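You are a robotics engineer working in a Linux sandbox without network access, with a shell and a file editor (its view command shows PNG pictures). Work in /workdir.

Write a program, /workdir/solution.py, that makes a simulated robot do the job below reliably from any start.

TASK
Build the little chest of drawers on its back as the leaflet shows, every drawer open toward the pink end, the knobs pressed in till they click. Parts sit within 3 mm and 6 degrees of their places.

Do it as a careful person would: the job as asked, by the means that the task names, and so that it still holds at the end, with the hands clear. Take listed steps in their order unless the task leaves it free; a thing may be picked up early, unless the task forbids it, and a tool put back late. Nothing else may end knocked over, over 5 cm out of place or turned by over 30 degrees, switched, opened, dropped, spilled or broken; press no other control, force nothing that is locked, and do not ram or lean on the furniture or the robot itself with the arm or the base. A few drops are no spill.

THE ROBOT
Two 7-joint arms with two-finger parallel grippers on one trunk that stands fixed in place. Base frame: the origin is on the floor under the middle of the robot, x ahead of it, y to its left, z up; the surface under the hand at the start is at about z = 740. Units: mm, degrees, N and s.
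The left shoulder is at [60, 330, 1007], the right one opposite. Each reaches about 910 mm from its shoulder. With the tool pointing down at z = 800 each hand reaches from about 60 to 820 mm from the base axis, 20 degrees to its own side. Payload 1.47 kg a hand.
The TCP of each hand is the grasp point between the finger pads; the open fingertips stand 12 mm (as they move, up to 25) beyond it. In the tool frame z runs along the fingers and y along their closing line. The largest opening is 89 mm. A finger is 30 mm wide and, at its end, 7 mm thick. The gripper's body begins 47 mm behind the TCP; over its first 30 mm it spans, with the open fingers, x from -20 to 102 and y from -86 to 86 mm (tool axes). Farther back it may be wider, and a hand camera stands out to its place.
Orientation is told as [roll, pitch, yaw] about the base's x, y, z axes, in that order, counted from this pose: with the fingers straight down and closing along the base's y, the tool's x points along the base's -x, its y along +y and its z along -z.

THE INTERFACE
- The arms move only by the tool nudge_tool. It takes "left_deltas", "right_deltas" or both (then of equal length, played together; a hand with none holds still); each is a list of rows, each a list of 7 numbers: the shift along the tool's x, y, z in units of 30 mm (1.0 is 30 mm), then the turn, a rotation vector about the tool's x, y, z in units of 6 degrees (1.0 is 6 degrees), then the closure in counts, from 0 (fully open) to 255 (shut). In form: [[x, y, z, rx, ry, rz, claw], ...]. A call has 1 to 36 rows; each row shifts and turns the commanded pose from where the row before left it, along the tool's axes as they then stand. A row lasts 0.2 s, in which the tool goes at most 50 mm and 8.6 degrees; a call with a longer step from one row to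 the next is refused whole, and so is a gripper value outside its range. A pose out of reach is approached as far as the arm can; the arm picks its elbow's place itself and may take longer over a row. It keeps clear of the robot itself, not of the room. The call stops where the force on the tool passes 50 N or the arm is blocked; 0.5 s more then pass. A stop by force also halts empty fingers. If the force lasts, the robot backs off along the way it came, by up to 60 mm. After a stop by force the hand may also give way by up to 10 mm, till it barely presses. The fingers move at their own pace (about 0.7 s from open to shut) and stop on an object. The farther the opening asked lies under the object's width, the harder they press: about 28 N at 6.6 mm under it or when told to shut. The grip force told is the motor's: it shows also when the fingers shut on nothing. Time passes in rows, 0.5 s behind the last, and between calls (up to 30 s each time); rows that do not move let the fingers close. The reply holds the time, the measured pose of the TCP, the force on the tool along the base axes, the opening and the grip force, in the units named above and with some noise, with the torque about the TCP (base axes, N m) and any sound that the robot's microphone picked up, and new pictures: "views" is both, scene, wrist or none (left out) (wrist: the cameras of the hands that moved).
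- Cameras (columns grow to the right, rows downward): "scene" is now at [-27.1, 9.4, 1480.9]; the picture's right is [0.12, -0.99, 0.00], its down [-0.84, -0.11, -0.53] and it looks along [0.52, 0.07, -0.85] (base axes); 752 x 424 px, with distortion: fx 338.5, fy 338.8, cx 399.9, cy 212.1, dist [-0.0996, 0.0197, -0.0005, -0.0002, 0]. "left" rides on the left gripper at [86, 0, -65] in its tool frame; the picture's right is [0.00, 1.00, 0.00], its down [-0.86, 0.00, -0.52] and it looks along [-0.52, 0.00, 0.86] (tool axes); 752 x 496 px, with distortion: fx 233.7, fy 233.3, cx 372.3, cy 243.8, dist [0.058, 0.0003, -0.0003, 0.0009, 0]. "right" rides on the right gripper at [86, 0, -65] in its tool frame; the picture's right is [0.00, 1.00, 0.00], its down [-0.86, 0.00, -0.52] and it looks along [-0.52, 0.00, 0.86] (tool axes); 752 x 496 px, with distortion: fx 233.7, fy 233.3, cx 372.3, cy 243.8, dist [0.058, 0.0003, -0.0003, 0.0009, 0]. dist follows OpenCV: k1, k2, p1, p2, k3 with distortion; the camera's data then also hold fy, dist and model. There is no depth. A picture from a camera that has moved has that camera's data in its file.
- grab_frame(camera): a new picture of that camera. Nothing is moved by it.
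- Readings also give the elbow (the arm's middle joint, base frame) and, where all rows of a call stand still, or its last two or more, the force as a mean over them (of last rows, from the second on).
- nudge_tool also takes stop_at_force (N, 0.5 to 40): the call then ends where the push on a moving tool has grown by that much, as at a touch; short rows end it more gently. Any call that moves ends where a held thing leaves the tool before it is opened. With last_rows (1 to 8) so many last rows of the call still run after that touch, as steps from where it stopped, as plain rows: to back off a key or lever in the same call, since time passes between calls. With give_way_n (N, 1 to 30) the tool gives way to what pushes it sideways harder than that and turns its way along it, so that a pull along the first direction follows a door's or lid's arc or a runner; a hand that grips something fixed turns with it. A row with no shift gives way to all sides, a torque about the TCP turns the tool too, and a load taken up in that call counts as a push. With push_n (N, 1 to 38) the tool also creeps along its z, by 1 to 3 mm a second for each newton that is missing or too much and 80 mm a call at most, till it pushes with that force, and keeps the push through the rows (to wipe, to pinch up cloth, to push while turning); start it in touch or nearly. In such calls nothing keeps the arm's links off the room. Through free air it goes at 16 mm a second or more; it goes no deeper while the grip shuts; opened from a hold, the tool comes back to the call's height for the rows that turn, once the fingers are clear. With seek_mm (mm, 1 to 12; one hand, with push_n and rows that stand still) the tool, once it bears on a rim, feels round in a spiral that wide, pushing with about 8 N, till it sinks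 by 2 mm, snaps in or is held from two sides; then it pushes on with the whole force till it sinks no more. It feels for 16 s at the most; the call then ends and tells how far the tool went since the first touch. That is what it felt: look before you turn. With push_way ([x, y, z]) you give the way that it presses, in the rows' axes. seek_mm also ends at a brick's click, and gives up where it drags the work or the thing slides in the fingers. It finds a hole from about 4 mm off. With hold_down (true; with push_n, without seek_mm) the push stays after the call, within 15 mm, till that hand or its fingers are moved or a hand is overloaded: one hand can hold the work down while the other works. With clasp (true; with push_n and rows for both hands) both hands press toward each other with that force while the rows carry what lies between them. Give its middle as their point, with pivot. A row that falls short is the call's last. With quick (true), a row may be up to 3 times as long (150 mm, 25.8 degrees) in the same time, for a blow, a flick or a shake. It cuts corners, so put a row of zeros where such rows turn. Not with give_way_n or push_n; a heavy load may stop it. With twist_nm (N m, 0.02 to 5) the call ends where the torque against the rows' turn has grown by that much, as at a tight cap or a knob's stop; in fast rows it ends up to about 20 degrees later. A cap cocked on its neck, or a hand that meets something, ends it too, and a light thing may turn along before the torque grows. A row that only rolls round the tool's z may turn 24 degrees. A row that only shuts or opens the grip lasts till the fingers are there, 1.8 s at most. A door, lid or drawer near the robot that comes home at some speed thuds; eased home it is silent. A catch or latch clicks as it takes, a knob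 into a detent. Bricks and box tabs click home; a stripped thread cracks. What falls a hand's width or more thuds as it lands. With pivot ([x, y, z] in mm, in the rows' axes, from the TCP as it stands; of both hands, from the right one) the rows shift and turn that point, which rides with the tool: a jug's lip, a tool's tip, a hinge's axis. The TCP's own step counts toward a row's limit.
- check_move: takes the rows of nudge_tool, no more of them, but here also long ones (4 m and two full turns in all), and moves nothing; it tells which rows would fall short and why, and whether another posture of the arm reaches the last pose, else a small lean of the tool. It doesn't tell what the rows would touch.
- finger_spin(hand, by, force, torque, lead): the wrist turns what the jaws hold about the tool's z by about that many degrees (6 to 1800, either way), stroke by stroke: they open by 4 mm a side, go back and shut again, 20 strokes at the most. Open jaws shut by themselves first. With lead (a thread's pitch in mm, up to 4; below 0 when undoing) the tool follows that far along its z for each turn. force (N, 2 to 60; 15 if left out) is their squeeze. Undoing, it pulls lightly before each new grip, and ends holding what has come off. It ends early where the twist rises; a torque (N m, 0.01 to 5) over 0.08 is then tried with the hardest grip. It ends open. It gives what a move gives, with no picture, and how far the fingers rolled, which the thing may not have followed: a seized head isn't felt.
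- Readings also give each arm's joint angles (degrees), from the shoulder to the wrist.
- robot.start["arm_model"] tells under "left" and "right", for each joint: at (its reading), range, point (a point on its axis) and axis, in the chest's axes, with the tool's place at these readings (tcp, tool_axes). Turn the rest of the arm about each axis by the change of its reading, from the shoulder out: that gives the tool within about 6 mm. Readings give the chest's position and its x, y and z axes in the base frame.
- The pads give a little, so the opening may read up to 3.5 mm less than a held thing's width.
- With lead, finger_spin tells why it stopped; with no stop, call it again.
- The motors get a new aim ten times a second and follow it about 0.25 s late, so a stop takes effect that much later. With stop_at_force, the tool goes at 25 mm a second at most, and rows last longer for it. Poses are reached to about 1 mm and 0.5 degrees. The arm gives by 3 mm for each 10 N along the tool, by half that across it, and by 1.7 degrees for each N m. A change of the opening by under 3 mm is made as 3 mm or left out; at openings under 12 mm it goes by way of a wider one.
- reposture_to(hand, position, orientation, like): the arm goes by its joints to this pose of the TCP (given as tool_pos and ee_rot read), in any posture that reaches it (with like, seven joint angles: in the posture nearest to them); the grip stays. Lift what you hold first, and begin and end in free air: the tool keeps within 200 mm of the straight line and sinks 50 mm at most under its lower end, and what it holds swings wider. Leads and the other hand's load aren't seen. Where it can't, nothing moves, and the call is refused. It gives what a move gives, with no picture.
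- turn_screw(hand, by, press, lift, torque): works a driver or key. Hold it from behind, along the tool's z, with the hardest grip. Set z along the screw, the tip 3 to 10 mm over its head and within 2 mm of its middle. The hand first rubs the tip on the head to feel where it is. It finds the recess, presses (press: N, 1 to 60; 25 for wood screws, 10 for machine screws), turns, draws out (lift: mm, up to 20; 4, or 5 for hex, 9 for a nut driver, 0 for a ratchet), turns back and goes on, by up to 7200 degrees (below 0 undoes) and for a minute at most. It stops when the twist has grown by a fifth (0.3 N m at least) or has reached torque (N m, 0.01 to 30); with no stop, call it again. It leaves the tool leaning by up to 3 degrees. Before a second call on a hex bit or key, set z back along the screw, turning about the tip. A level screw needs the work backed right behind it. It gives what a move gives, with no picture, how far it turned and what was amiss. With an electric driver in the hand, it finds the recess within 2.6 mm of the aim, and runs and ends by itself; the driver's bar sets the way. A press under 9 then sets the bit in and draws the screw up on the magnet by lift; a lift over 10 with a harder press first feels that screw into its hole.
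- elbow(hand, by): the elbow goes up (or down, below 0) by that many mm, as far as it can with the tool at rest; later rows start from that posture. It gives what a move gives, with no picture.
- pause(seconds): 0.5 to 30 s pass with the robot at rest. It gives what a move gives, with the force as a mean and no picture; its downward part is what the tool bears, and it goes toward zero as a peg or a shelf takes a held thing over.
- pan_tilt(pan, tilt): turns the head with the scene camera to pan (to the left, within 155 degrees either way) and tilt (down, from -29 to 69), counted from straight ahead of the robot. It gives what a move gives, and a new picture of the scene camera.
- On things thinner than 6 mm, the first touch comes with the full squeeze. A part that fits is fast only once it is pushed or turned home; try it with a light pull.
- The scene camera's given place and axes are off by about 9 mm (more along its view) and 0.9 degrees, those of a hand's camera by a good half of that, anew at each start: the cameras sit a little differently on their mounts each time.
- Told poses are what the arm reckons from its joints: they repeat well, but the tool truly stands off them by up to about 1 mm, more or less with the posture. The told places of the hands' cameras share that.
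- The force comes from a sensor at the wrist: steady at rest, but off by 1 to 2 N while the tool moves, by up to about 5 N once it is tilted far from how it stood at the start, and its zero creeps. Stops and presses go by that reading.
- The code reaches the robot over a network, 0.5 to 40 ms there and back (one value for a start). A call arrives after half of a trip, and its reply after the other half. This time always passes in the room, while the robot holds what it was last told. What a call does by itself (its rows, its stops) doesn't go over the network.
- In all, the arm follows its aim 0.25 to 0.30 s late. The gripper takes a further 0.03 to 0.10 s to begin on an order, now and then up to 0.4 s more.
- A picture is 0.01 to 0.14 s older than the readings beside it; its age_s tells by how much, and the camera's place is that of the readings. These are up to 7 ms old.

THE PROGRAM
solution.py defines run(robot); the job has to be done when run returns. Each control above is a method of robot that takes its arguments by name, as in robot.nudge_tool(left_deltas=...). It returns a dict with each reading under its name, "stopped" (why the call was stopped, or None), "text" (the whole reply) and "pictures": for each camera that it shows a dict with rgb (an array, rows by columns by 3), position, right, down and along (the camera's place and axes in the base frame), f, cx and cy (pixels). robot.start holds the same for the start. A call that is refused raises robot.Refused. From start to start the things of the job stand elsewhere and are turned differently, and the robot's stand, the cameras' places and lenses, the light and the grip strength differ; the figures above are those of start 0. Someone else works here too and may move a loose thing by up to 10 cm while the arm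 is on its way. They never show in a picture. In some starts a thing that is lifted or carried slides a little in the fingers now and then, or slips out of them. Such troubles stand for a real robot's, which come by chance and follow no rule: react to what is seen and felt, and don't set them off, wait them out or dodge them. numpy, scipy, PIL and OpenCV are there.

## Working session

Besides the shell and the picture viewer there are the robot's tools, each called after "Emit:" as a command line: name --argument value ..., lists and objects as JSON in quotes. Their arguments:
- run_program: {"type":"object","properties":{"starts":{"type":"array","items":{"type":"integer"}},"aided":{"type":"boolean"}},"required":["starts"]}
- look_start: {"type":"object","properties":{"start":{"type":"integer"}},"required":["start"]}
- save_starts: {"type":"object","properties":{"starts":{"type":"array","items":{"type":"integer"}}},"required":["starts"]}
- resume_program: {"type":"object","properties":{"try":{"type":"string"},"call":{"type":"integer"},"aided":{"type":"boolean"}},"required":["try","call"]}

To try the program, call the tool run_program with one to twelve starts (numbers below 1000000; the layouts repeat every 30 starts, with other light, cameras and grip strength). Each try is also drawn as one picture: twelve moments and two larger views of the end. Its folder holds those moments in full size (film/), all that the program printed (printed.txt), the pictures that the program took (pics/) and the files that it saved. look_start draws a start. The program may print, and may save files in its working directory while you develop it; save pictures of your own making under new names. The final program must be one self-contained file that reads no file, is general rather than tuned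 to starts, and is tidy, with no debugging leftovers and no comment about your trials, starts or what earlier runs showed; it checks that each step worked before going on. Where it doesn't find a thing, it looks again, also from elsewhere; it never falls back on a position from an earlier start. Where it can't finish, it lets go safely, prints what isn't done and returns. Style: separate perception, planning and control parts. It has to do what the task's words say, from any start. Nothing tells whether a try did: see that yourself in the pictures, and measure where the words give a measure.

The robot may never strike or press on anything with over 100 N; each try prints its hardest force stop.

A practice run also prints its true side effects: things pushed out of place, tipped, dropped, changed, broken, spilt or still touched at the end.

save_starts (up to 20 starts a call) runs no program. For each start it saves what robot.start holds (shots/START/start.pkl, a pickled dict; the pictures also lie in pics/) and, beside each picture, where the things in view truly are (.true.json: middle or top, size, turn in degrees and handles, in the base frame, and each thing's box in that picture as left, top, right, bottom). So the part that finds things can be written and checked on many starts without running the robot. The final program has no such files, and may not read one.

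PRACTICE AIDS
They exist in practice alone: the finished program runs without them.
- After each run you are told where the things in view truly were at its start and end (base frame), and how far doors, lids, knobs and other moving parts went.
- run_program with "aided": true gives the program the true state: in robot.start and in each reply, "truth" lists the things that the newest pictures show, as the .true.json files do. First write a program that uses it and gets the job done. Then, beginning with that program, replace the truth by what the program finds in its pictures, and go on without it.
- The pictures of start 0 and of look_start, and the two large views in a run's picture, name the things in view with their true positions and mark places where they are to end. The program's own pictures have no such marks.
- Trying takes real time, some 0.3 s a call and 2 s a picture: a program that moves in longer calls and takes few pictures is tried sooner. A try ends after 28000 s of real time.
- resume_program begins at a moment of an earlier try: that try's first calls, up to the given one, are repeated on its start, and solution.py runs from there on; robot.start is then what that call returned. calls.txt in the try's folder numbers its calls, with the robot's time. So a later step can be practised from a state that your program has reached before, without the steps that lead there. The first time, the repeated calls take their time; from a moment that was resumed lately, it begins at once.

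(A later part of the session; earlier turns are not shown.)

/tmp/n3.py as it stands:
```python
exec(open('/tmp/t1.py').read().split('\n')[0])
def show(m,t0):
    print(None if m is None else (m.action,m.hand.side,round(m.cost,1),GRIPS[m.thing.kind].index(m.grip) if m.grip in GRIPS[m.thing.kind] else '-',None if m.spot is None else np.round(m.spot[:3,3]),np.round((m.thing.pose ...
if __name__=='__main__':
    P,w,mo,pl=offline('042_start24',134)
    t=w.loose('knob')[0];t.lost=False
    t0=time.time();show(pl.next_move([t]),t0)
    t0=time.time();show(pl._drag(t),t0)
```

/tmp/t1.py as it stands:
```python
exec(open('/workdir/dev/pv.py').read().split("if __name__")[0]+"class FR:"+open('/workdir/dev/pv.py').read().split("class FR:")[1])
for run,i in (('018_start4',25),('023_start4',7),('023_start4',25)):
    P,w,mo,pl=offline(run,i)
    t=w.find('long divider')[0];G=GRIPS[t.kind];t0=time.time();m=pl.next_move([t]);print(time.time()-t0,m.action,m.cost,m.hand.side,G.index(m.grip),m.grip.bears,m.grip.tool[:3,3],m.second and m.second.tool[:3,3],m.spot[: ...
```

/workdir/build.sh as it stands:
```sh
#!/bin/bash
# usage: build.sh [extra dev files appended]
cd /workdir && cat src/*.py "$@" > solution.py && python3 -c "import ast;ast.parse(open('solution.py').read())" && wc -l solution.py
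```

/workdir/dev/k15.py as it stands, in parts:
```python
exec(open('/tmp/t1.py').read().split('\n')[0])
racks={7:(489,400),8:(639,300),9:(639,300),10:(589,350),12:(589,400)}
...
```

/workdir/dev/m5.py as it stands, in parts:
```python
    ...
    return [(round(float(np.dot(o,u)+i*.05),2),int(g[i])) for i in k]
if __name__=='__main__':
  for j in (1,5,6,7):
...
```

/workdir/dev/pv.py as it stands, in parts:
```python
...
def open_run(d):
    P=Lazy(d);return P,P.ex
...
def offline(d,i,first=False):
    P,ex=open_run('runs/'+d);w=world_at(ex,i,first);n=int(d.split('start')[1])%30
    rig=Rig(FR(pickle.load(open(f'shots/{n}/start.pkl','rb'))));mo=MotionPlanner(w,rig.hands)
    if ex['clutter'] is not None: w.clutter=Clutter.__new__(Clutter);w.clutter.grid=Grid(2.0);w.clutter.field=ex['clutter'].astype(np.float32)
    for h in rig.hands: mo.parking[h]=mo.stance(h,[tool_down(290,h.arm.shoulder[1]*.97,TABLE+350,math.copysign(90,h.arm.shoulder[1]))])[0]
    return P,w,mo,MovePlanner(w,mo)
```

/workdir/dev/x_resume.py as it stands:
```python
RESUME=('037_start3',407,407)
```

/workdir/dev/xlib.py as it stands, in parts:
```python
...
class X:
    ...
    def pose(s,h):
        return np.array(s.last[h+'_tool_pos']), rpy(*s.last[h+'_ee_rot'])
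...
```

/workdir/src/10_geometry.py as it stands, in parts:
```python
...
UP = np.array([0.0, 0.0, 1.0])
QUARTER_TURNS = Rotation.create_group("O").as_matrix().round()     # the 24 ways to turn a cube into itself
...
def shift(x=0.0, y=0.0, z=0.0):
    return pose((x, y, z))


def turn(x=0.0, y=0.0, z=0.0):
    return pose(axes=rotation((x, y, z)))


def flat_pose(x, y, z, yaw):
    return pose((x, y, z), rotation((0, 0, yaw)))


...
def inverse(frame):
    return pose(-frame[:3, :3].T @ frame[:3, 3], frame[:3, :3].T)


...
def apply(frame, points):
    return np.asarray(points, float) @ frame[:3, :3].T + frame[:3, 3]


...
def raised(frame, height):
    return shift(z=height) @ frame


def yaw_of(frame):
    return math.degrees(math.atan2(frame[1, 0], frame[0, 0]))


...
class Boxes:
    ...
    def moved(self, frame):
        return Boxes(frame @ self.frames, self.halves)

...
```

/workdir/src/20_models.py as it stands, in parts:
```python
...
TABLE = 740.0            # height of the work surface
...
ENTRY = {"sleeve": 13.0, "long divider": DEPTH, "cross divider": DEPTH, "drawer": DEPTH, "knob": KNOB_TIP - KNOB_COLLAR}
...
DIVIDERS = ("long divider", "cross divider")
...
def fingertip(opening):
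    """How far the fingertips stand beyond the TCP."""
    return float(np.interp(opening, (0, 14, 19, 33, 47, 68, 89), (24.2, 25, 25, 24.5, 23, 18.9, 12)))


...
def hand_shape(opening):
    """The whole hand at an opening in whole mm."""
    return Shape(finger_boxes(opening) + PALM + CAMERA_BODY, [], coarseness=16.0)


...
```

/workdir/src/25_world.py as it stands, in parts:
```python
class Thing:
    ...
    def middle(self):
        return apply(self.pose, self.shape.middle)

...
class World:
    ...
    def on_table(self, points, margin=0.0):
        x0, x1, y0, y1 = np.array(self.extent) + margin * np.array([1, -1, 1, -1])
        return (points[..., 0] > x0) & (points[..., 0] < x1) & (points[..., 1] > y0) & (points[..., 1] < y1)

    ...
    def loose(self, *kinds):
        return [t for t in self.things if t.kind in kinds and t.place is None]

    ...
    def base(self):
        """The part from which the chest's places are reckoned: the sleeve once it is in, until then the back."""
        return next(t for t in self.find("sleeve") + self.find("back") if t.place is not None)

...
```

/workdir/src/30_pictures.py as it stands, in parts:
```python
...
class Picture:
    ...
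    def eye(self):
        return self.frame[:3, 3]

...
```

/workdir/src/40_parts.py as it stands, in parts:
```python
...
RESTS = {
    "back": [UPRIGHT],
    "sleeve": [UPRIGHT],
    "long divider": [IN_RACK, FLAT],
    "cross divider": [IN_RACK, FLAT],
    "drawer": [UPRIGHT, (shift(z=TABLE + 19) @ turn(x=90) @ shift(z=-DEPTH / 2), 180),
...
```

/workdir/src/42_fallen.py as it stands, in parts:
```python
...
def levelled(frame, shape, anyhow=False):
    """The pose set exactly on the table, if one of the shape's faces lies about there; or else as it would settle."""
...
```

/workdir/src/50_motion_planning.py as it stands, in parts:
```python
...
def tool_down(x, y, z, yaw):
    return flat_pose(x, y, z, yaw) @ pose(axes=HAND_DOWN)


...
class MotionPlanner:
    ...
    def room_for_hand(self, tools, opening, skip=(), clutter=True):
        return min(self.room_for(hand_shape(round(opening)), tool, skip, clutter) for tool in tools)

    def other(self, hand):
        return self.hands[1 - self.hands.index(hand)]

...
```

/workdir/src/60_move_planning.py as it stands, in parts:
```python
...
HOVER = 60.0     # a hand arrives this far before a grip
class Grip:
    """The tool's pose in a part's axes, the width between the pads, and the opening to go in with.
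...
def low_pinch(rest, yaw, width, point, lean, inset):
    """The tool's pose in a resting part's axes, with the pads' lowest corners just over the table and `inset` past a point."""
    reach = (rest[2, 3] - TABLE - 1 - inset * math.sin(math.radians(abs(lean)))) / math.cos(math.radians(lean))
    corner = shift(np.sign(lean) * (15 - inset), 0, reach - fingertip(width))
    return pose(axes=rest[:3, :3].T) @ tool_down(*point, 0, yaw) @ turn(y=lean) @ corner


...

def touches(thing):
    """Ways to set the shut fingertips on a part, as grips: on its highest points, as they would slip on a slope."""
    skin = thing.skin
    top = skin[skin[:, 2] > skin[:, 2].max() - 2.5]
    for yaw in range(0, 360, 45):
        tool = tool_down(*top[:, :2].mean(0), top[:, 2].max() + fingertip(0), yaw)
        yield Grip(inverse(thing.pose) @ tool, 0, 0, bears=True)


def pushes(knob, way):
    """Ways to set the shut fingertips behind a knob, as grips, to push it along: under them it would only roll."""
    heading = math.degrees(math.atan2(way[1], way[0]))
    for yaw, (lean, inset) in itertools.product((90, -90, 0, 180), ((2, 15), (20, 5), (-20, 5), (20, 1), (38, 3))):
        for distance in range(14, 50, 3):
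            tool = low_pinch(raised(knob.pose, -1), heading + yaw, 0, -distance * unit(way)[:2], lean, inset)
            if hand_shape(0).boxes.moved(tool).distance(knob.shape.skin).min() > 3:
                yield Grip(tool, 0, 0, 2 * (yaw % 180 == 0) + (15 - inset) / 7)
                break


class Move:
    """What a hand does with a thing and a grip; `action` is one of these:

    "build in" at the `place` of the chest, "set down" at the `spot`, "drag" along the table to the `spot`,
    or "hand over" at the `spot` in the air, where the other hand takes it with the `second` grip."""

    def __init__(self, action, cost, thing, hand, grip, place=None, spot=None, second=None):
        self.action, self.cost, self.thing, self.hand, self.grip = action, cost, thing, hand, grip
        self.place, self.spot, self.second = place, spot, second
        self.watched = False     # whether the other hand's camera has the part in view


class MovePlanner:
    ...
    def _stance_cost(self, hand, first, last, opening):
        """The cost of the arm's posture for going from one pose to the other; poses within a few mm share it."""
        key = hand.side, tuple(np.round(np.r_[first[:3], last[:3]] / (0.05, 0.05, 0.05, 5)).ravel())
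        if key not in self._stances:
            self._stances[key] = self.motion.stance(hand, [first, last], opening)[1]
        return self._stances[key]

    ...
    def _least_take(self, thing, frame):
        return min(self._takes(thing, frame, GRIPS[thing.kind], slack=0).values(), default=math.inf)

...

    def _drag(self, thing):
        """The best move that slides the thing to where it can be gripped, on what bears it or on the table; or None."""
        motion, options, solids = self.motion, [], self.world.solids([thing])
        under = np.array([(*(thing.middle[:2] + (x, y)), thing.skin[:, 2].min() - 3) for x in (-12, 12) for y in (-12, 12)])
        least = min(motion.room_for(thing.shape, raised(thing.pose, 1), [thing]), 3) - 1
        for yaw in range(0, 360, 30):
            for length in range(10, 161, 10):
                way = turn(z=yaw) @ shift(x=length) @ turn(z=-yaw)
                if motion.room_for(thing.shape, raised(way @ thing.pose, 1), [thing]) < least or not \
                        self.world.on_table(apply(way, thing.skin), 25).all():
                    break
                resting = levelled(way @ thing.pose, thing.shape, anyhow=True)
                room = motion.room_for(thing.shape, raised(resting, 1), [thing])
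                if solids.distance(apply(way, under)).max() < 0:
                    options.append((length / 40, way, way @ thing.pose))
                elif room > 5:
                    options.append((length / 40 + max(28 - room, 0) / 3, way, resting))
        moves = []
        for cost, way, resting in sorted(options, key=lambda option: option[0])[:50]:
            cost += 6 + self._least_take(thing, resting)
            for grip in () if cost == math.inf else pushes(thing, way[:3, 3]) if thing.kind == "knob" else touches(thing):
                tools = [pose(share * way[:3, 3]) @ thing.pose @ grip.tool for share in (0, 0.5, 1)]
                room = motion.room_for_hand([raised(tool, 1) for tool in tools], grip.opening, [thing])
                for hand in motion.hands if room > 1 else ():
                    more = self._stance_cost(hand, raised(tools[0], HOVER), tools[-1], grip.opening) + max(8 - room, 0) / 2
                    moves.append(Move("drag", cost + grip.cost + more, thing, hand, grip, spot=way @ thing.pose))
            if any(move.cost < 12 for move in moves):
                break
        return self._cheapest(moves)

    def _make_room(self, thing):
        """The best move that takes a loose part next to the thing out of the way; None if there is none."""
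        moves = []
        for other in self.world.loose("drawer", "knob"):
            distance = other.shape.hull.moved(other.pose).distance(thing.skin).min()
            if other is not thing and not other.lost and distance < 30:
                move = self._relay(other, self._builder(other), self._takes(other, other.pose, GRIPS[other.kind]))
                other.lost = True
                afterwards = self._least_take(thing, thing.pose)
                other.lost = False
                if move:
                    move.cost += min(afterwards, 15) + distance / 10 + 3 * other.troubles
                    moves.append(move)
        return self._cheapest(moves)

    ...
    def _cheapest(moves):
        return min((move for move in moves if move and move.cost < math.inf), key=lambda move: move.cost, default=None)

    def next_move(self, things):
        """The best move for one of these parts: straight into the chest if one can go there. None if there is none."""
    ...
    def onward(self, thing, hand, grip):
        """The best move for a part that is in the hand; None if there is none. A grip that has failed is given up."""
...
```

```bash
cd /workdir && cat src/10_geometry.py | sed -n 1,96p; cat src/70_control.py
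```

```text
# ======================================================================================
# Geometry
# ======================================================================================

UP = np.array([0.0, 0.0, 1.0])
QUARTER_TURNS = Rotation.create_group("O").as_matrix().round()     # the 24 ways to turn a cube into itself


def unit(v):
    v = np.asarray(v, float)
    return v / np.maximum(np.linalg.norm(v, axis=-1, keepdims=True), 1e-12)


def wrap(angle, period=360.0):
    return (angle + period / 2) % period - period / 2


def rotation(vector):
    """The matrix of a rotation vector given in degrees."""
    return cv2.Rodrigues(np.radians(np.asarray(vector, float)))[0]


def rotation_vector(matrix):
    return Rotation.from_matrix(matrix[:3, :3]).as_rotvec(degrees=True)


def pose(position=(0, 0, 0), axes=None):
    result = np.eye(4)
    result[:3, 3] = position
    if axes is not None:
        result[:3, :3] = axes
    return result


def shift(x=0.0, y=0.0, z=0.0):
    return pose((x, y, z))


def turn(x=0.0, y=0.0, z=0.0):
    return pose(axes=rotation((x, y, z)))


def flat_pose(x, y, z, yaw):
    return pose((x, y, z), rotation((0, 0, yaw)))


def twist(values):
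    """The pose of three shifts and a rotation vector."""
    return pose(values[:3], rotation(values[3:]))


def twists(rows):
    frames = np.tile(np.eye(4), (len(rows), 1, 1))
    frames[:, :3, 3], frames[:, :3, :3] = rows[:, :3], Rotation.from_rotvec(rows[:, 3:], degrees=True).as_matrix()
    return frames


def inverse(frame):
    return pose(-frame[:3, :3].T @ frame[:3, 3], frame[:3, :3].T)


def rigid(frame):
    """The pose with its axes at right angles again, as rounding errors grow in chains of products."""
    left, _, right = np.linalg.svd(frame[:3, :3])
    return pose(frame[:3, 3], left @ right)


def apply(frame, points):
    return np.asarray(points, float) @ frame[:3, :3].T + frame[:3, 3]


def apply_each(frames, points):
    """The points under each of many poses, indexed [pose, point]."""
    return points @ frames[:, :3, :3].transpose(0, 2, 1) + frames[:, None, :3, 3]


def raised(frame, height):
    return shift(z=height) @ frame


def yaw_of(frame):
    return math.degrees(math.atan2(frame[1, 0], frame[0, 0]))


def roll_pitch_yaw(axes):
    """The turns about the base's x, y and z that make up a rotation, also where the pitch is a quarter turn."""
    yaw, pitch = yaw_of(axes), math.degrees(math.atan2(-axes[2, 0], math.hypot(*axes[:2, 0])))
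    return rotation_vector(rotation((0, -pitch, 0)) @ rotation((0, 0, -yaw)) @ axes)[0], pitch, yaw


def gap(a, b):
    """Distance and angle between two poses."""
    return np.linalg.norm(a[:3, 3] - b[:3, 3]), np.linalg.norm(rotation_vector(a[:3, :3].T @ b[:3, :3]))



# ======================================================================================
# Control: the robot and its hands
# ======================================================================================


class Failed(Exception):
    """A step did not work out; the message says how."""


class Refused(Failed):
    """The robot refused a call, and nothing moved."""


class Rig:
    """The robot, with its latest readings and the sounds that it has heard."""

    def __init__(self, robot):
        self.robot, self.readings = robot, dict(robot.start)
        self.head, self.sounds = Camera(), []
        self.hands = [Hand(self, "left"), Hand(self, "right")]

    def call(self, control, **arguments):
        try:
            reply = getattr(self.robot, control)(**arguments)
        except self.robot.Refused as refusal:
            raise Refused(f"{control} was refused: {refusal}") from refusal
        self.readings.update(reply)
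        self.sounds += re.findall(r"^heard: (.*)", reply.get("text", ""), re.MULTILINE)
        for hand in self.hands:
            if hand.load is not None:
                hand.load.pose = hand.tool @ hand.grip
        return reply

    @property
    def clicked(self):
        return any("snap" in sound or "click" in sound for sound in self.sounds)

    def screens(self, but=None):
        """Boxes round the arms and hands, which hide what lies behind them."""
        boxes = Boxes()
        for hand in self.hands:
            if hand is not but:
                balls = hand.arm.body(hand.joints)[1][0]
                boxes += Boxes([pose(b) for b in balls], np.tile(ARM_BALLS[:, 4:], 3))
                boxes += hand_shape(round(hand.opening)).boxes.moved(hand.tool).grown(10)
        return boxes

    def first_pictures(self):
        pictures = self.robot.start["pictures"]
        return [Picture(pictures["scene"], self.head, screens=self.screens())] + [
            hand.picture(pictures[hand.side]) for hand in self.hands]

    def overview(self, pan=None, tilt=None):
        """A picture of the scene camera, after turning the head if that is asked."""
        reply = self.call("grab_frame", camera="scene") if pan is None else self.call("pan_tilt", pan=pan, tilt=tilt)
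        return Picture(reply["pictures"]["scene"], self.head, screens=self.screens())


class Hand:
    """One arm with its gripper and camera. `aim` is the commanded pose, `grip` the load's pose in the tool's axes."""

    def __init__(self, rig, side):
        self.rig, self.side = rig, side
        chest = pose(rig.readings["chest position"], np.array(rig.readings["chest axes"]).T)
        self.arm = Arm(rig.readings["arm_model"][side], chest)
        self.camera = Camera()
        self.aim = self.tool
        self.claw = 0.0
        self.load = self.grip = None

    def _reading(self, name):
        return np.array(self.rig.readings[f"{self.side}_{name}"], float)

    @property
    def tool(self):
        axes = Rotation.from_euler("xyz", self._reading("ee_rot"), degrees=True).as_matrix()
        return pose(self._reading("tool_pos"), axes @ HAND_DOWN)

    @property
    def joints(self):
        return self._reading("joint angles")

    @property
    def opening(self):
        return float(self._reading("opening"))

    @property
    def force(self):
        return self._reading("force")

    @property
    def cargo(self):
        return None if self.load is None else (self.load, self.grip)

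    def height_over(self, frame):
        return self.tool[2, 3] - frame[2, 3]

    def _play(self, rows, **options):
        rows = [[float(v) for v in row] + [float(self.claw)] for row in rows]
        reply = self.rig.call("nudge_tool", **{f"{self.side}_deltas": rows}, **options)
        if reply["stopped"]:
            self.aim = self.tool
        return reply

    def move(self, *targets, step=25.0, rest=0, **options):
        """Goes straight from pose to pose. Gives the reason if it was stopped on the way."""
        rows, frames = [], [self.aim]
        for target in targets:
            start = frames[-1]
            way, swing = target[:3, 3] - start[:3, 3], rotation_vector(inverse(start) @ target)
            count = max(1, math.ceil(np.linalg.norm(way) / step), math.ceil(np.linalg.norm(swing) / 6))
            for k in range(1, count + 1):
                rows.append([*(way @ frames[-1][:3, :3] / count / 30), *(swing / count / 6)])
                frames.append(pose(start[:3, 3] + way * k / count, start[:3, :3] @ rotation(swing * k / count)))
        rows += [[0] * 6] * rest
        for first in range(0, len(rows), 36):
            stopped = self._play(rows[first:first + 36], **options)["stopped"]
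            if stopped:
                self.aim = self._aim_after_stop(stopped, frames)
                return stopped
        self.aim = frames[-1]
        return None

    def go(self, target, **options):
        """A move through free air."""
        stopped = self.move(target, **options)
        if stopped:
            raise Failed(f"the {self.side} hand was stopped: {stopped}")

    def corrected(self, target):
        """The aim that turns the tool as the target is turned, given how it now stands off its aim."""
        return rigid(pose(target[:3, 3], (target @ inverse(self.tool) @ self.aim)[:3, :3]))

    def hold(self, thing, grip):
        self.load, self.grip, thing.pose = thing, rigid(grip), self.tool @ rigid(grip)

    def _aim_after_stop(self, reason, frames):
        tool = self.tool
        if "row's line" not in reason:
            return tool
        options = []
        for start, end in zip(frames, frames[1:]):
            way = end[:3, 3] - start[:3, 3]
            share = np.clip((tool[:3, 3] - start[:3, 3]) @ way / max(way @ way, 1e-9), 0, 1)
            options.append(pose(start[:3, 3] + share * way, end[:3, :3]))
        return min(options, key=lambda frame: gap(frame, tool)[0])

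    def press(self, force, rows=3, along=np.zeros(3), **options):
        """Creeps down until it pushes with that force, and keeps the push while it slides along."""
        count, down = math.ceil(np.linalg.norm(along) / 2), [float(v) for v in -self.aim[2, :3]]
        steps = [[0] * 6] * rows + [[*(along @ self.aim[:3, :3] / count / 30), 0, 0, 0] for _ in range(count)]
        for first in range(0, len(steps), 36):
            if self._play(steps[first:first + 36], push_n=force, push_way=down, **options)["stopped"]:
                break
        self.aim = self.tool if options or count else raised(self.aim, self.height_over(self.aim))

    def set_opening(self, opening):
        self.claw = float(np.clip(255 * (1 - opening / WIDEST), 0, 255))
        self._play([[0] * 6])

    def reposture(self, joints, target=None):
        target = self.arm.body(joints)[0][0] if target is None else target
        angles = roll_pitch_yaw(target[:3, :3] @ HAND_DOWN)
        reply = self.rig.call("reposture_to", hand=self.side, position=[float(v) for v in target[:3, 3]],
                              orientation=[float(v) for v in angles], like=[float(v) for v in joints])
        self.aim = self.tool if reply["stopped"] else target
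        return reply["stopped"]

    def picture(self, data):
        own = (finger_boxes(self.opening) + PALM).grown(1.0).moved(self.tool)
        return Picture(data, self.camera, self.tool, own + self.rig.screens(but=self))

    def look(self):
        """A picture of the hand's camera, taken with the arm at rest."""
        pictures = self._play([[0] * 6], views="wrist")["pictures"]
        return self.picture(pictures.get(self.side) or self.rig.call("grab_frame", camera=self.side)["pictures"][self.side])
```

```bash
cd /workdir && sed -n 1,118p src/20_models.py; cat src/42_fallen.py
```

```text
# ======================================================================================
# Models: the parts of the kit, the gripper and the arm
# ======================================================================================

TABLE = 740.0            # height of the work surface
DEPTH = 60.0             # height of the sleeve, the dividers and the drawers
FLOOR = 3.0              # thickness of the back's floor
RACK_FLOOR = 6.0         # the dividers stand this far over the table in their rack
RACK_PITCH = 36.5        # and this far apart
COLUMN, ROW = 29.5, 43.0  # the cells' middles lie at +-COLUMN, and at 0 and +-ROW
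ROWS = {"pink": -ROW, "white": 0.0, "teal": ROW}    # drawers open toward -y, the pink end

# A knob as (height, radius) pairs, from the head's top to the peg's tip; the head's middle is at 0.
KNOB_PROFILE = np.array([(4.5, 6.0), (3.5, 7.0), (-4.5, 7.0), (-6.3, 3.2), (-9.5, 3.2), (-9.5, 5.3), (-11.5, 5.3),
                         (-11.5, 2.1), (-16.7, 2.1), (-17.5, 1.4)])
KNOB_RADIUS, KNOB_TOP, KNOB_COLLAR, KNOB_TIP = 7.0, 4.5, 11.5, 17.5

KIT = [("back", None, 1), ("sleeve", None, 1), ("drawer", "pink", 2), ("drawer", "teal", 2), ("drawer", "white", 2),
       ("long divider", None, 1), ("cross divider", None, 2), ("knob", None, 6), ("rack", None, 1), ("strip", None, 1)]
# The kinds of part in the leaflet's order, and how high over its seat each is when it first meets the chest
ENTRY = {"sleeve": 13.0, "long divider": DEPTH, "cross divider": DEPTH, "drawer": DEPTH, "knob": KNOB_TIP - KNOB_COLLAR}


def loop(a, b, z):
    corners = [(a, b, z), (-a, b, z), (-a, -b, z), (a, -b, z)]
    return list(zip(corners, corners[1:] + corners[:1]))


def posts(a, b, z0, z1):
    return [((i * a, j * b, z0), (i * a, j * b, z1)) for i in (1, -1) for j in (1, -1)]


def wire_box(a, b, z0, z1):
    return loop(a, b, z0) + loop(a, b, z1) + posts(a, b, z0, z1)


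def walls(a, b, inner_a, inner_b, z0, z1):
    return Boxes.spanning((inner_a, a, -b, b, z0, z1), (-a, -inner_a, -b, b, z0, z1),
                          (-a, a, inner_b, b, z0, z1), (-a, a, -b, -inner_b, z0, z1))


class Shape:
    """A part's solid as boxes, its straight edges as points with directions, and convex pieces for its silhouette.

    `skin` holds points on its surface, and `core` points within its pieces."""

    def __init__(self, boxes, lines, spacing=3.0, coarseness=12.0, pieces=None):
        self.boxes = boxes
        self.skin = boxes.surface(coarseness)
        self.hull = Boxes.spanning(np.c_[self.skin.min(0), self.skin.max(0)].ravel())
        self.middle, self.half = self.hull.frames[0, :3, 3], self.hull.halves[0]
        self.pieces = self.hull.corners() if pieces is None else pieces
        shares = 0.5 + 0.45 * np.cos(np.outer(np.arange(1, 41), (0.8192, 0.671, 0.5497)) % 1 * math.pi)
        self.core = np.array([low + share * (high - low) for share, low, high in zip(
            shares, itertools.cycle(self.pieces.min(1)), itertools.cycle(self.pieces.max(1)))])
        self.points, self.tangents = np.zeros((0, 3)), np.zeros((0, 3))
        for start, end in np.array(lines, float).reshape(-1, 2, 3):
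            length, way = np.linalg.norm(end - start), unit(end - start)
            count = max(1, int((length - 3) / spacing))
            steps = 1.5 + (np.arange(count) + 0.5) / count * (length - 3)
            self.points = np.vstack([self.points, start + steps[:, None] * way])
            self.tangents = np.vstack([self.tangents, np.tile(way, (count, 1))])


def back_shape():
    boxes = walls(65.9, 71.5, 63.1, 68.7, 0, 16) + Boxes.spanning((-65.9, 65.9, -71.5, 71.5, 0, FLOOR))
    return Shape(boxes, wire_box(65.9, 71.5, 0, 16) + loop(63.1, 68.7, 16) + loop(63.1, 68.7, FLOOR))


def sleeve_shape():
    """A blue wall, lined with panels; the gaps between the panels are the grooves."""
    boxes, lines = walls(62.45, 68, 59.45, 65, 0, DEPTH), wire_box(62.45, 68, 0, DEPTH)
    for side in (1, -1):
        panels = [(side * 59.45, side * 57.6, a, b) for a, b in ((-65, -23.6), (-19.4, 19.4), (23.6, 65))]
        panels += [(a, b, side * 65, side * 63.15) for a, b in ((-57.6, -2.1), (2.1, 57.6))]
        for x0, x1, y0, y1 in panels:
            boxes += Boxes.spanning((x0, x1, y0, y1, 0, DEPTH))
            lengthwise = abs(y1 - y0) > abs(x1 - x0)
            outer, inner = (((x0, y0), (x0, y1)), ((x1, y0), (x1, y1))) if lengthwise else \
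                (((x0, y0), (x1, y0)), ((x0, y1), (x1, y1)))
            lines += [[(*p, z) for p in ends] for ends, z in ((outer, DEPTH), (inner, DEPTH), (inner, 0))]
            lines += [((*p, 0), (*p, DEPTH)) for p in inner if min(abs(p[0]), abs(p[1])) < 30]
    return Shape(boxes, lines, pieces=walls(62.45, 68, 57.6, 63.15, 0, DEPTH).corners())


def divider_shape(length, slots, slot_span):
    """A board along x with slots at the given places, each over the given heights."""
    half, (z0, z1) = length / 2, slot_span
    cuts = [-half] + [s + d for s in slots for d in (-2.1, 2.1)] + [half]
    open_z, shut_z = (DEPTH, 0) if z1 == DEPTH else (0, DEPTH)
    boxes = Boxes.spanning((-half, half, -1.5, 1.5, shut_z, z0 + z1 - open_z))
    lines = posts(half, 1.5, 0, DEPTH) + [((-half, y, shut_z), (half, y, shut_z)) for y in (-1.5, 1.5)]
    lines += [((x, -1.5, z), (x, 1.5, z)) for x in (-half, half) for z in (0, DEPTH)] * 4
    for a, b in zip(cuts[::2], cuts[1::2]):
        boxes += Boxes.spanning((a, b, -1.5, 1.5, z0, z1))
        lines += [((a, y, open_z), (b, y, open_z)) for y in (-1.5, 1.5)]
    lines += [((x, y, z0 + 3), (x, y, z1 - 3)) for x in cuts[1:-1] for y in (-1.5, 1.5)]
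    return Shape(boxes, lines)


def drawer_shape():
    """A box that stands on its rear end, with its knob hole on top and its open side toward -y."""
    a, b, wall, front, bevel = 27.0, 19.0, 2.4, 4.0, 0.2
    boxes = Boxes.spanning((-a, a, -b, b, DEPTH - front, DEPTH), (-a, a, -b, b, 0, wall), (-a, a, b - wall, b, 0, DEPTH),
                           (-a, wall - a, -b, b, 0, DEPTH), (a - wall, a, -b, b, 0, DEPTH))
    mouth = [(a - wall, -b, wall), (a - wall, -b, DEPTH - front), (wall - a, -b, DEPTH - front), (wall - a, -b, wall)]
    lines = wire_box(a - bevel, b - bevel, bevel, DEPTH - bevel) + list(zip(mouth, mouth[1:] + mouth[:1]))
    return Shape(boxes.grown(-bevel), lines, 2.0)


def knob_shape():
    angles = np.radians(np.arange(0, 360, 18))
    rings = [np.c_[r * np.cos(angles), r * np.sin(angles), np.full(len(angles), z)] for z, r in KNOB_PROFILE]
    boxes = Boxes.spanning((-7, 7, -7, 7, -4.5, 4.5), (-5, 5, -5, 5, -11.5, -4.5), (-2, 2, -2, 2, -17.5, -11.5))
    return Shape(boxes, [], coarseness=7.0, pieces=np.array([np.vstack(pair) for pair in zip(rings, rings[1:])]))



# ======================================================================================
# Perception: finding a part that has fallen and may lie anyhow
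# ======================================================================================


class Witness:
    """What one picture says about a part with these paints, where the things already known don't hide it."""

    def __init__(self, picture, paints, known):
        self.picture = picture
        height, width = picture.rgb.shape[:2]
        pixels = np.stack(np.meshgrid(np.arange(width), np.arange(height)), -1).astype(np.float32)
        self.paint = cv2.GaussianBlur(picture.painted(pixels, paints).astype(np.float32), (0, 0), 0.8)
        coarse = pixels[1::3, 1::3]
        rays = np.array_split(picture.eye + picture.rays(coarse), 40)
        depth = np.concatenate([(known + picture.screens).reach(picture.eye, batch) for batch in rays])
        depth = np.minimum(depth, 3000).reshape(coarse.shape[:2]).astype(np.float32)
        self.depth = cv2.resize(depth, (width, height), interpolation=cv2.INTER_NEAREST)
        self.depth[[0, 1, -2, -1]] = self.depth[:, [0, 1, -2, -1]] = 0

    def _sight(self, points):
        pixels, way = self.picture.project(points), points - self.picture.eye
        return pixels, (np.linalg.norm(way, axis=-1) < sample(self.depth, pixels)) & (way @ self.picture.frame[:3, 2] > 10)

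    def paint_at(self, points):
        """For each point: how surely it has the paint, and whether it is in open view."""
        pixels, seen = self._sight(points)
        return sample(self.paint, pixels) * seen, seen

    def score(self, shape, frames, blur):
        """For each pose of a shape's middle: how well paint fills the shape and edges run along its hull."""
        paint, seen = self.paint_at(apply_each(frames, shape.core - shape.middle))
        points, ways, sides = hull_edges(shape)
        pixels, plain = self._sight(apply_each(frames, points))
        along = unit(self.picture.project(apply_each(frames, points + ways)) - pixels)
        eyes = np.einsum("nji,nj->ni", frames[:, :3, :3], self.picture.eye - frames[:, :3, 3])
        plain &= ((eyes[:, None] - points) * sides > 0).any(2)
        edges = self.picture.edge_strength(pixels, along[..., ::-1] * (1, -1), blur)
        return (2 * paint - seen).mean(1) + 3 * (plain * (edges - 0.15)).mean(1)


@functools.lru_cache(maxsize=None)
def hull_edges(shape):
    """Points on the edges of a shape's hull, from its middle, with their directions and the faces that meet there."""
    rows = []
    for axis, signs in itertools.product(range(3), itertools.product((-1, 1), repeat=2)):
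        way, sides, count = np.eye(3)[axis], np.insert(signs, axis, 0), round(shape.half[axis] / shape.half.sum() * 13)
        rows += [((sides + way * (2 * k + 1 - count) / count) * shape.half, way, sides) for k in range(count)]
    return [np.array(column, float) for column in zip(*rows)]


def painted_space(witnesses, near, reach, cell):
    """Points over the table round a place, and for each the share of the pictures that show the paint there."""
    grid = Grid.around(near, reach, cell)
    points = np.array([grid.at(TABLE + level) for level in np.arange(1.5, 2 * DEPTH, cell)])
    paint, seen = np.sum([witness.paint_at(points) for witness in witnesses], 0)
    return points, paint / np.maximum(seen, 2)


def tumbled_poses(witnesses, shape, near, reach):
    """Poses round a place that a box-like part may have, the likeliest first: many guesses each climb to their best."""
    points, share = painted_space(witnesses, near, reach, 4.0)
    spots, dice, count = points[share > 0.75], np.random.default_rng(0), 8000
    if len(spots) < 10:
        return []
    corners, swing = shape.hull.corners()[0] - shape.middle, math.degrees(1 / np.linalg.norm(shape.half))

    def rated(frames, blur):
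        frames[:, 2, 3] += np.maximum(TABLE - apply_each(frames, corners)[..., 2].min(1), 0)
        return np.concatenate([sum(w.score(shape, batch, blur) for w in witnesses)
                               for batch in np.array_split(frames, len(frames) // 500 + 1)])

    def best_distinct(frames, scores, count, apart):
        frames, kept = frames[np.argsort(-scores)], []
        traits = np.c_[frames[:, :3, 3], np.einsum("nij,j,nkj->nik", frames[:, :3, :3], shape.half / 2,
                                                   frames[:, :3, :3]).reshape(-1, 9)]
        free = np.ones(len(frames), bool)
        while free.any() and len(kept) < count:
            kept.append(free.argmax())
            free &= np.linalg.norm(traits - traits[kept[-1]], axis=1) > apart
        return frames[kept]

    tilts = dice.normal(0, 1, (count, 3)) * dice.choice((2.0, 12.0, 40.0), (count, 1))
    frames = twists(np.c_[dice.choice(spots, count), tilts]) @ twists(np.outer(dice.uniform(0, 360, count), np.eye(6)[5]))
    frames[:, :3, :3] = frames[:, :3, :3] @ dice.choice(QUARTER_TURNS, count)
    scores = rated(frames, 4.0)
    for count, tries, step, blur in ((300, 5, 7.0, 4.0), (120, 10, 3.5, 2.5), (40, 25, 1.8, 1.2), (12, 40, 0.8, 0.0)):
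        frames = best_distinct(frames, scores, count, 2 * step + 2)
        scores, rows = rated(frames, blur), np.arange(len(frames))
        for _ in range(10):
            steps = dice.normal(0, step, (tries * len(frames), 6)) * dice.choice((0, 0.4, 1.2), (tries * len(frames), 6))
            guesses = np.tile(frames, (tries, 1, 1)) @ twists(steps * np.repeat((1, swing), 3))
            options = np.r_[scores, rated(guesses, blur)].reshape(tries + 1, -1)
            frames = np.r_[frames, guesses].reshape(tries + 1, -1, 4, 4)[options.argmax(0), rows]
            scores = options.max(0)
    return list(best_distinct(frames, scores, 5, 4) @ pose(-shape.middle))


def knob_poses(witnesses, near, reach):
    """Rough resting poses for a knob round a place, on the table or on top of something."""
    points, share = painted_space(witnesses, near, reach, 2.5)
    merit, frames = ndimage.uniform_filter(share ** 2, 4), []
    while merit.max() > 0.3 and len(frames) < 8:
        centre = points.reshape(-1, 3)[merit.argmax()]
        around = np.linalg.norm(points - centre, axis=-1)
        centre = np.average(points[around < 14], 0, share[around < 14] ** 4)
        level = centre[2] - TABLE - KNOB_RADIUS
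        level = next((known for known in (0, FLOOR + DEPTH) if abs(level - known) < 4), max(level, 0))
        frames += [shift(*centre[:2], level) @ rest for rest, _ in RESTS["knob"]]
        merit[around < 22] = 0
    return frames


def levelled(frame, shape, anyhow=False):
    """The pose set exactly on the table, if one of the shape's faces lies about there; or else as it would settle."""
    axis = (np.abs(frame[2, :3]) / shape.half).argmax()
    normal, middle = frame[:3, axis] * np.sign(frame[2, axis]), apply(frame, shape.middle)
    if not anyhow and (normal[2] < math.cos(math.radians(2)) or middle[2] - shape.half[axis] > TABLE + 1.3):
        return frame
    axes = rotation(unit(np.cross(normal, UP)) * math.degrees(math.acos(min(normal[2], 1)))) @ frame[:3, :3]
    return pose((*middle[:2], TABLE + shape.half[axis]), axes) @ pose(-shape.middle)
```

```bash
cd /workdir && python3 - <<'E'
import re
p='src/60_move_planning.py';s=open(p).read()
a=s.index('def touches(thing):');b=s.index('class Move:')
s=s[:a]+'''def touches(thing):
    """Ways to set the shut fingertips on a part, as grips: on its highest points, or on a face that slopes little."""
    skin, shape, rise = thing.skin, thing.shape, thing.pose[2, :3]
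    top = skin[skin[:, 2] > skin[:, 2].max() - 2.5]
    points = [(*top[:, :2].mean(0), top[:, 2].max())]
    if np.abs(rise).max() > 0.9:
        first, second, normal = np.roll(np.diag(shape.half * np.copysign(1, rise)), 2 - np.abs(rise).argmax(), 0)
        points += [apply(thing.pose, shape.middle + normal + aside) + 15 * UP * math.acos(min(np.abs(rise).max(), 1))
                   for aside in (0, first / 2, -first / 2, second / 2, -second / 2)]
    for (rank, point), yaw in itertools.product(enumerate(points), range(0, 360, 45)):
        tool = raised(tool_down(*point, yaw), fingertip(0))
        yield Grip(inverse(thing.pose) @ tool, 0, 0, min(rank, 2) / 2, bears=True)


def pushes(thing, heading):
    """Ways to set the shut fingertips behind a part, as grips, to push it along."""
    level, way = shift(*thing.middle[:2], thing.skin[:, 2].min() + 7), turn(z=heading)[:2, 0]
    for yaw, (lean, inset) in itertools.product((90, -90, 0, 180), ((2, 15), (20, 5), (20, 1), (-26, 9), (38, 3))):
        for distance in range(11, 100, 3):
            tool = level @ low_pinch(shift(z=TABLE + 6), heading + yaw, 0, -distance * way, lean, inset)
            if hand_shape(0).boxes.moved(tool).distance(thing.skin).min() > (3 if thing.kind == "knob" else 8):
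                yield Grip(inverse(thing.pose) @ tool, 0, 0, 1 + 2 * (yaw % 180 == 0) + (15 - inset) / 7)
                break


def ways_to_slide(thing, heading):
    """A knob would only roll under the fingertips, and a flat board is too thin to be pushed."""
    return [*(touches(thing) if thing.kind != "knob" else ()),
            *(pushes(thing, heading) if np.ptp(thing.skin[:, 2]) > 12 else ())]


'''+s[b:]
a=s.index('    def _drag(self, thing):');b=s.index('    def _make_room')
s=s[:a]+'''    def _slides(self, thing, heading):
        """The shifts in one direction that nothing bars, each with its cost and the pose in which the thing then rests."""
        motion, solids, bottom = self.motion, self.world.solids([thing]), thing.skin[:, 2].min()
        under = np.array([(*(thing.middle[:2] + (x, y)), bottom - 3) for x in (-12, 12) for y in (-12, 12)])
        least = min(motion.room_for(thing.shape, raised(thing.pose, 1), [thing]), 3) - 2
        for length in range(10, 181, 10):
            way = pose(length * turn(z=heading)[:3, 0])
            if motion.room_for(thing.shape, raised(way @ thing.pose, 1), [thing]) < least:
                return
            if not self.world.on_table(apply(way, thing.skin), 25).all():
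                return
            resting = levelled(way @ thing.pose, thing.shape, anyhow=True)
            room = motion.room_for(thing.shape, raised(resting, 1), [thing])
            if solids.distance(apply(way, under)).max() < 0:
                yield length / 40, way, way @ thing.pose
            elif room > 5:
                yield length / 40 + max(28 - room, 0) / 3, way, resting

    def _drag(self, thing):
        """The best move that slides the thing to where it can be gripped, on what bears it or on the table; or None."""
        def room_for(grip, way):
            return self.motion.room_for_hand([raised(way @ thing.pose @ grip.tool, 1)], 0, [thing])

        lengthwise = thing.pose[:2, (np.linalg.norm(thing.pose[:2, :3], axis=0) * thing.shape.half).argmax()]
        headings = math.degrees(math.atan2(lengthwise[1], lengthwise[0])) + np.arange(0, 360, 30)
        slides = [(*slide, heading) for heading in headings for slide in self._slides(thing, heading)]
        best, grips = Move("drag", math.inf, thing, None, None), {}
        for cost, way, resting, heading in sorted(slides, key=lambda slide: slide[0]):
            if cost + 12 > best.cost:
                break
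            if heading not in grips:
                grips[heading] = [grip for grip in ways_to_slide(thing, heading) if room_for(grip, np.eye(4)) > 1]
            cost += 6 + self._least_take(thing, resting) if grips[heading] else math.inf
            for grip in (grip for grip in grips[heading] if cost + grip.cost < best.cost):
                room = min(room_for(grip, pose(share * way[:3, 3])) for share in np.linspace(0, 1, 5))
                tool = thing.pose @ grip.tool
                for hand in self.motion.hands if room > 1 else ():
                    more = self._stance_cost(hand, raised(tool, HOVER), way @ tool, 0) + max(8 - room, 0) / 2
                    if cost + grip.cost + more < best.cost:
                        best = Move("drag", cost + grip.cost + more, thing, hand, grip, spot=way @ thing.pose)
        return self._cheapest([best])

'''+s[b:]
open(p,'w').write(s)
E
cat >> /tmp/n3.py <<'E'
    P,w,mo,pl=offline('042_start21',47)
    t=w.loose('cross divider')[0];t.lost=False;print(t.middle)
    t0=time.time();show(pl.next_move([t]),t0)
    P,w,mo,pl=offline('041_start14',117)
    t=w.loose('knob')[0];t.lost=False;print(t.middle)
    t0=time.time();show(pl.next_move([t]),t0)
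E
python3 /tmp/n3.py
```

```text
('drag', 'right', np.float64(17.2), '-', array([ 768., -144.,  747.]), array([ 0.41, -0.14, -0.9 ])) 4
('drag', 'right', np.float64(17.2), '-', array([ 768., -144.,  747.]), array([ 0.41, -0.14, -0.9 ])) 1
[587.81 304.12 749.78]
('drag', 'left', np.float64(13.5), '-', array([431., 348., 742.]), array([-0., -0., -1.])) 2
[624.31 179.85 829.57]
('set down', 'left', np.float64(11.5), 13, array([ 435., -115.,  747.]), array([ 0.69, -0.26, -0.67])) 5
```

```bash
cd /workdir && cat > dev/cov.py <<'E'
# planner-level coverage: cov.py KIND N SEED runs...
exec(open('/tmp/t1.py').read().split('\n')[0])
kind,N,seed=sys.argv[1].replace('_',' '),int(sys.argv[2]),int(sys.argv[3]);rng=np.random.default_rng(seed)
def stage(run,kind):
    P,ex=open_run('runs/'+run);out=None
    for s in ex['snap']:
        loose=[x for x in s[2] if x[0]==kind and x[3] is None]
        if len(loose)==(1 if kind!='drawer' else 4) and loose[0][2][2,3]<TABLE+10 and not any(x[3] is None for x in s[2] if x[0] in list(ENTRY)[:list(ENTRY).index(kind)]):
            return s[0]
def lean_pose(t,w,mo,xy):
    sh=t.shape
    if t.kind=='knob':
        F=flat_pose(*xy,0,rng.uniform(0,360))@RESTS['knob'][0][0]
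        r=mo.room_for(sh,raised(F,.6),[t])
        return F if 2<r<30 else None
    while True:
        A=QUARTER_TURNS[rng.integers(24)]
        if t.kind=='drawer' or (t.kind=='sleeve' and abs(A[2,2])==1) or (t.kind in DIVIDERS and abs(A[2,1])==1): break
    h=np.abs(A)@sh.half;yaw=rng.uniform(0,360)
    if rng.random()<.5: yaw=yaw_of(w.base.pose)+90*rng.integers(4)+rng.normal(0,3)
    for a in range(0,80 if t.kind in DIVIDERS else 30,1):
        F=flat_pose(*xy,TABLE,yaw)@shift(x=h[0])@turn(y=a)@shift(-h[0],0,h[2])@pose(axes=A)@pose(-sh.middle)
        r=mo.room_for(sh,F,[t])
        if r>0: return F if r<25 else None
def chain(t,w,mo,pl):
    out=[];t0=time.time();m=pl.next_move([t])
    for k in range(7):
        if m is None: out.append('NONE');break
        out.append(f'{m.action}:{m.cost:.0f}'+('' if m.thing is t else '(other)'))
        if m.action=='build in': break
        if m.action=='hand over': t.pose=m.spot;m=pl.onward(t,mo.other(m.hand),m.second);continue
        m.thing.pose=m.spot if m.action=='set down' or w.solids([t]).distance(apply(m.spot,t.shape.middle)[None]-(0,0,6))[0]<0 or t.kind=='knob' else levelled(m.spot,t.shape,True)
        m=pl.next_move([t])
    return out,time.time()-t0
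bad=[]
if __name__=='__main__':
  for run in sys.argv[4:]:
    i=stage(run,kind)
    if i is None: continue
    P,w,mo,pl=offline(run,i);t=w.loose(kind)[0];t.lost=False;home=t.middle;n=0;saved=[(x,x.pose) for x in w.things]
    while n<N:
        for x,F in saved: x.pose=F
        c=w.base.middle;xy=(home+(c-home)*rng.random())[:2]+rng.normal(0,70,2) if kind!='knob' else np.array([rng.uniform(w.extent[0]+100,w.extent[0]+500),rng.uniform(-300,w.extent[3]-120)])
        F=lean_pose(t,w,mo,xy)
        if F is None or not w.on_table(apply(F,t.shape.skin),5).all(): continue
        n+=1;t.pose=F;mid=t.middle;o,dt=chain(t,w,mo,pl)
        ok=o[-1].startswith('build')
        if not ok: bad.append((run,i,F))
        print('ok ' if ok else f'BAD{len(bad)-1}',run,np.round(mid),'tilt %.0f'%math.degrees(math.acos(np.abs(F[2,1] if kind in DIVIDERS else F[2,:3]).max())),' '.join(o),'%.0fs'%dt,flush=True)
  pickle.dump(bad,open(f'/tmp/bad_{sys.argv[1]}.pkl','wb'))
E
(python3 dev/cov.py cross_divider 8 0 042_start20 042_start22 042_start24 041_start14 > /tmp/cov1.txt 2>&1 &) ; timeout 560 python3 dev/cov.py knob 10 0 042_start20 042_start22 042_start24 041_start14 > /tmp/cov2.txt 2>&1; cat /tmp/cov1.txt /tmp/cov2.txt
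```

```text
ok  042_start20 [352. 233. 798.] tilt 77 hand over:9 build in:0 3s
ok  042_start20 [519. 314. 762.] tilt 44 hand over:9 build in:0 8s
ok  042_start20 [543. 432. 775.] tilt 35 hand over:9 build in:0 2s
ok  042_start20 [350. 275. 788.] tilt 53 hand over:9 build in:0 2s
ok  042_start20 [408. 139. 794.] tilt 65 hand over:9 build in:0 1s
ok  042_start20 [548. 204. 758.] tilt 16 hand over:19 hand over:8 build in:0 18s
ok  042_start20 [423. 411. 742.] tilt 0 set down:27 hand over:18 hand over:8 build in:0 19s
ok  042_start20 [382. 331. 784.] tilt 47 hand over:9 build in:0 4s
BAD0 042_start22 [637. 290. 756.] tilt 29 set down:27(other) NONE 20s
ok  042_start22 [512. 397. 742.] tilt 0 set down:22 hand over:18 hand over:9 build in:0 11s
ok  042_start22 [581. 470. 759.] tilt 17 hand over:16 build in:0 2s
ok  042_start22 [672. 339. 761.] tilt 19 set down:24 hand over:18 hand over:9 build in:0 7s
ok  042_start22 [442. 291. 742.] tilt 0 set down:26 hand over:18 hand over:9 build in:0 7s
ok  042_start22 [612. 263. 796.] tilt 69 hand over:9 build in:0 1s
ok  042_start22 [558. 375. 761.] tilt 42 drag:11 set down:22 hand over:18 hand over:9 build in:0 10s
ok  042_start22 [546.  82. 759.] tilt 36 set down:20(other) drag:17 set down:23 hand over:18 hand over:9 build in:0 26s
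ok  042_start24 [631. 169. 792.] tilt 60 hand over:10 build in:0 3s
ok  042_start24 [477. -92. 744.] tilt 2 set down:27 hand over:18 hand over:8 build in:0 15s
ok  042_start24 [514. 263. 757.] tilt 31 drag:11 set down:23 hand over:18 hand over:8 build in:0 10s
ok  042_start24 [607. 266. 779.] tilt 40 hand over:9 build in:0 4s
BAD1 042_start24 [623.  67. 760.] tilt 40 set down:33(other) NONE 19s
ok  042_start24 [566. 350. 763.] tilt 21 hand over:10 build in:0 6s
ok  042_start24 [398. 152. 742.] tilt 0 set down:21 hand over:18 hand over:9 build in:0 8s
ok  042_start24 [632. 151. 767.] tilt 61 build in:1 0s
ok  041_start14 [676.  66. 796.] tilt 71 hand over:9 build in:0 4s
ok  042_start20 [544. 256. 747.] tilt 0 set down:10 build in:1 5s
ok  042_start20 [ 650. -281.  747.] tilt 0 build in:0 1s
ok  042_start20 [588.   2. 747.] tilt 0 set down:11 build in:1 5s
ok  042_start20 [594. 107. 747.] tilt 0 set down:11 build in:1 5s
ok  042_start20 [ 436. -183.  747.] tilt 0 set down:10 build in:1 5s
ok  042_start20 [508.  98. 747.] tilt 0 set down:10 build in:1 5s
ok  042_start20 [319. 255. 747.] tilt 0 set down:19 build in:0 12s
ok  042_start20 [326. 250. 747.] tilt 0 build in:5 1s
ok  042_start20 [469. 320. 747.] tilt 0 set down:10 build in:1 4s
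ok  042_start20 [685. -20. 747.] tilt 0 set down:13 build in:0 5s
BAD0 042_start22 [813. -53. 747.] tilt 0 NONE 2s
ok  042_start22 [683. 252. 747.] tilt 0 build in:2 1s
ok  042_start22 [ 637. -153.  747.] tilt 0 build in:5 1s
ok  042_start22 [ 628. -233.  747.] tilt 0 build in:3 1s
ok  042_start22 [649. 159. 747.] tilt 0 set down:9 build in:0 5s
ok  042_start22 [680. -63. 747.] tilt 0 set down:13 build in:0 10s
ok  042_start22 [598.  81. 747.] tilt 0 set down:8 build in:0 6s
ok  042_start22 [451. 148. 747.] tilt 0 build in:1 2s
ok  042_start22 [599. 318. 747.] tilt 0 build in:4 1s
ok  042_start22 [697. 297. 747.] tilt 0 set down:15 build in:0 8s
ok  042_start24 [542. 239. 747.] tilt 0 build in:3 2s
ok  042_start24 [ 693. -110.  747.] tilt 0 set down:15 build in:0 10s
ok  042_start24 [631. 243. 747.] tilt 0 set down:14 build in:0 7s
ok  042_start24 [462. 191. 747.] tilt 0 set down:13 build in:0 9s
ok  042_start24 [693. -75. 747.] tilt 0 set down:13 build in:0 5s
ok  042_start24 [679. -52. 747.] tilt 0 set down:18 build in:0 15s
ok  042_start24 [575. 360. 747.] tilt 0 build in:5 1s
ok  042_start24 [ 698. -239.  747.] tilt 0 build in:0 1s
ok  042_start24 [ 447. -291.  747.] tilt 0 build in:0 1s
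BAD1 042_start24 [ 811. -129.  747.] tilt 0 NONE 1s
ok  041_start14 [522.  84. 747.] tilt 0 set down:15 build in:0 10s
ok  041_start14 [734. 212. 747.] tilt 0 set down:7 build in:0 4s
ok  041_start14 [737.  85. 747.] tilt 0 build in:7 1s
ok  041_start14 [667.  16. 747.] tilt 0 set down:8 build in:0 6s
ok  041_start14 [ 654. -122.  747.] tilt 0 build in:1 1s
ok  041_start14 [742. 258. 747.] tilt 0 drag:25 set down:14 build in:0 36s
ok  041_start14 [ 511. -288.  747.] tilt 0 set down:10 build in:0 6s
ok  041_start14 [753.  24. 747.] tilt 0 build in:2 1s
ok  041_start14 [ 666. -176.  747.] tilt 0 set down:15 build in:0 5s
ok  041_start14 [702. 188. 747.] tilt 0 set down:10 build in:0 5s
```

```bash
cd /workdir && cat /tmp/cov1.txt | tail -7; cat dev/mk.sh; grep STATE runs/042_start21/dev.txt | sed -n 4,8p; grep STATE runs/042_start24/dev.txt | tail -8 | head -3; dev/mk.sh 042_start21 171
```

```text
ok  042_start24 [607. 266. 779.] tilt 40 hand over:9 build in:0 4s
BAD1 042_start24 [623.  67. 760.] tilt 40 set down:33(other) NONE 19s
ok  042_start24 [566. 350. 763.] tilt 21 hand over:10 build in:0 6s
ok  042_start24 [398. 152. 742.] tilt 0 set down:21 hand over:18 hand over:9 build in:0 8s
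ok  042_start24 [632. 151. 767.] tilt 61 build in:1 0s
ok  041_start14 [676.  66. 796.] tilt 71 hand over:9 build in:0 4s
ok  041_start14 [734. 369. 757.] tilt 15 drag:21 set down:27 hand over:18 hand over:9 build in:0 16s
#!/bin/bash
# dev build; mk.sh [run key] builds for resuming there and prints the call to resume at
cd /workdir
if [ -n "$1" ]; then
c=$(python3 -c "
import pickle
t=pickle.load(open('runs/$1/state.pkl','rb'))['states'][$2]['readings']['time_s']
print(min((abs(float(l.split()[1])-t),int(l.split()[0])) for l in open('runs/$1/calls.txt') if l.split()[0].isdigit())[1])")
echo "RESUME=('$1',$2,$c)" > dev/x_resume.py; echo call $c; ./build.sh dev/x_resume.py dev/x_common.py dev/x_log.py "${@:3}"; else ./build.sh dev/x_common.py dev/x_log.py "${@:3}"; fi
 141  245s cpu  45 p40  STATE 141
 155  266s cpu  46 p42  STATE 155
 171  299s cpu  61 p47  STATE 171
 173  311s cpu  63 p47  STATE 173
 188  343s cpu  76 p52  STATE 188
 577 1005s cpu 160 p130 STATE 577
 597 1038s cpu 164 p134 STATE 597
 597 1038s cpu 169 p134 STATE 597
call 171
2981 solution.py
```

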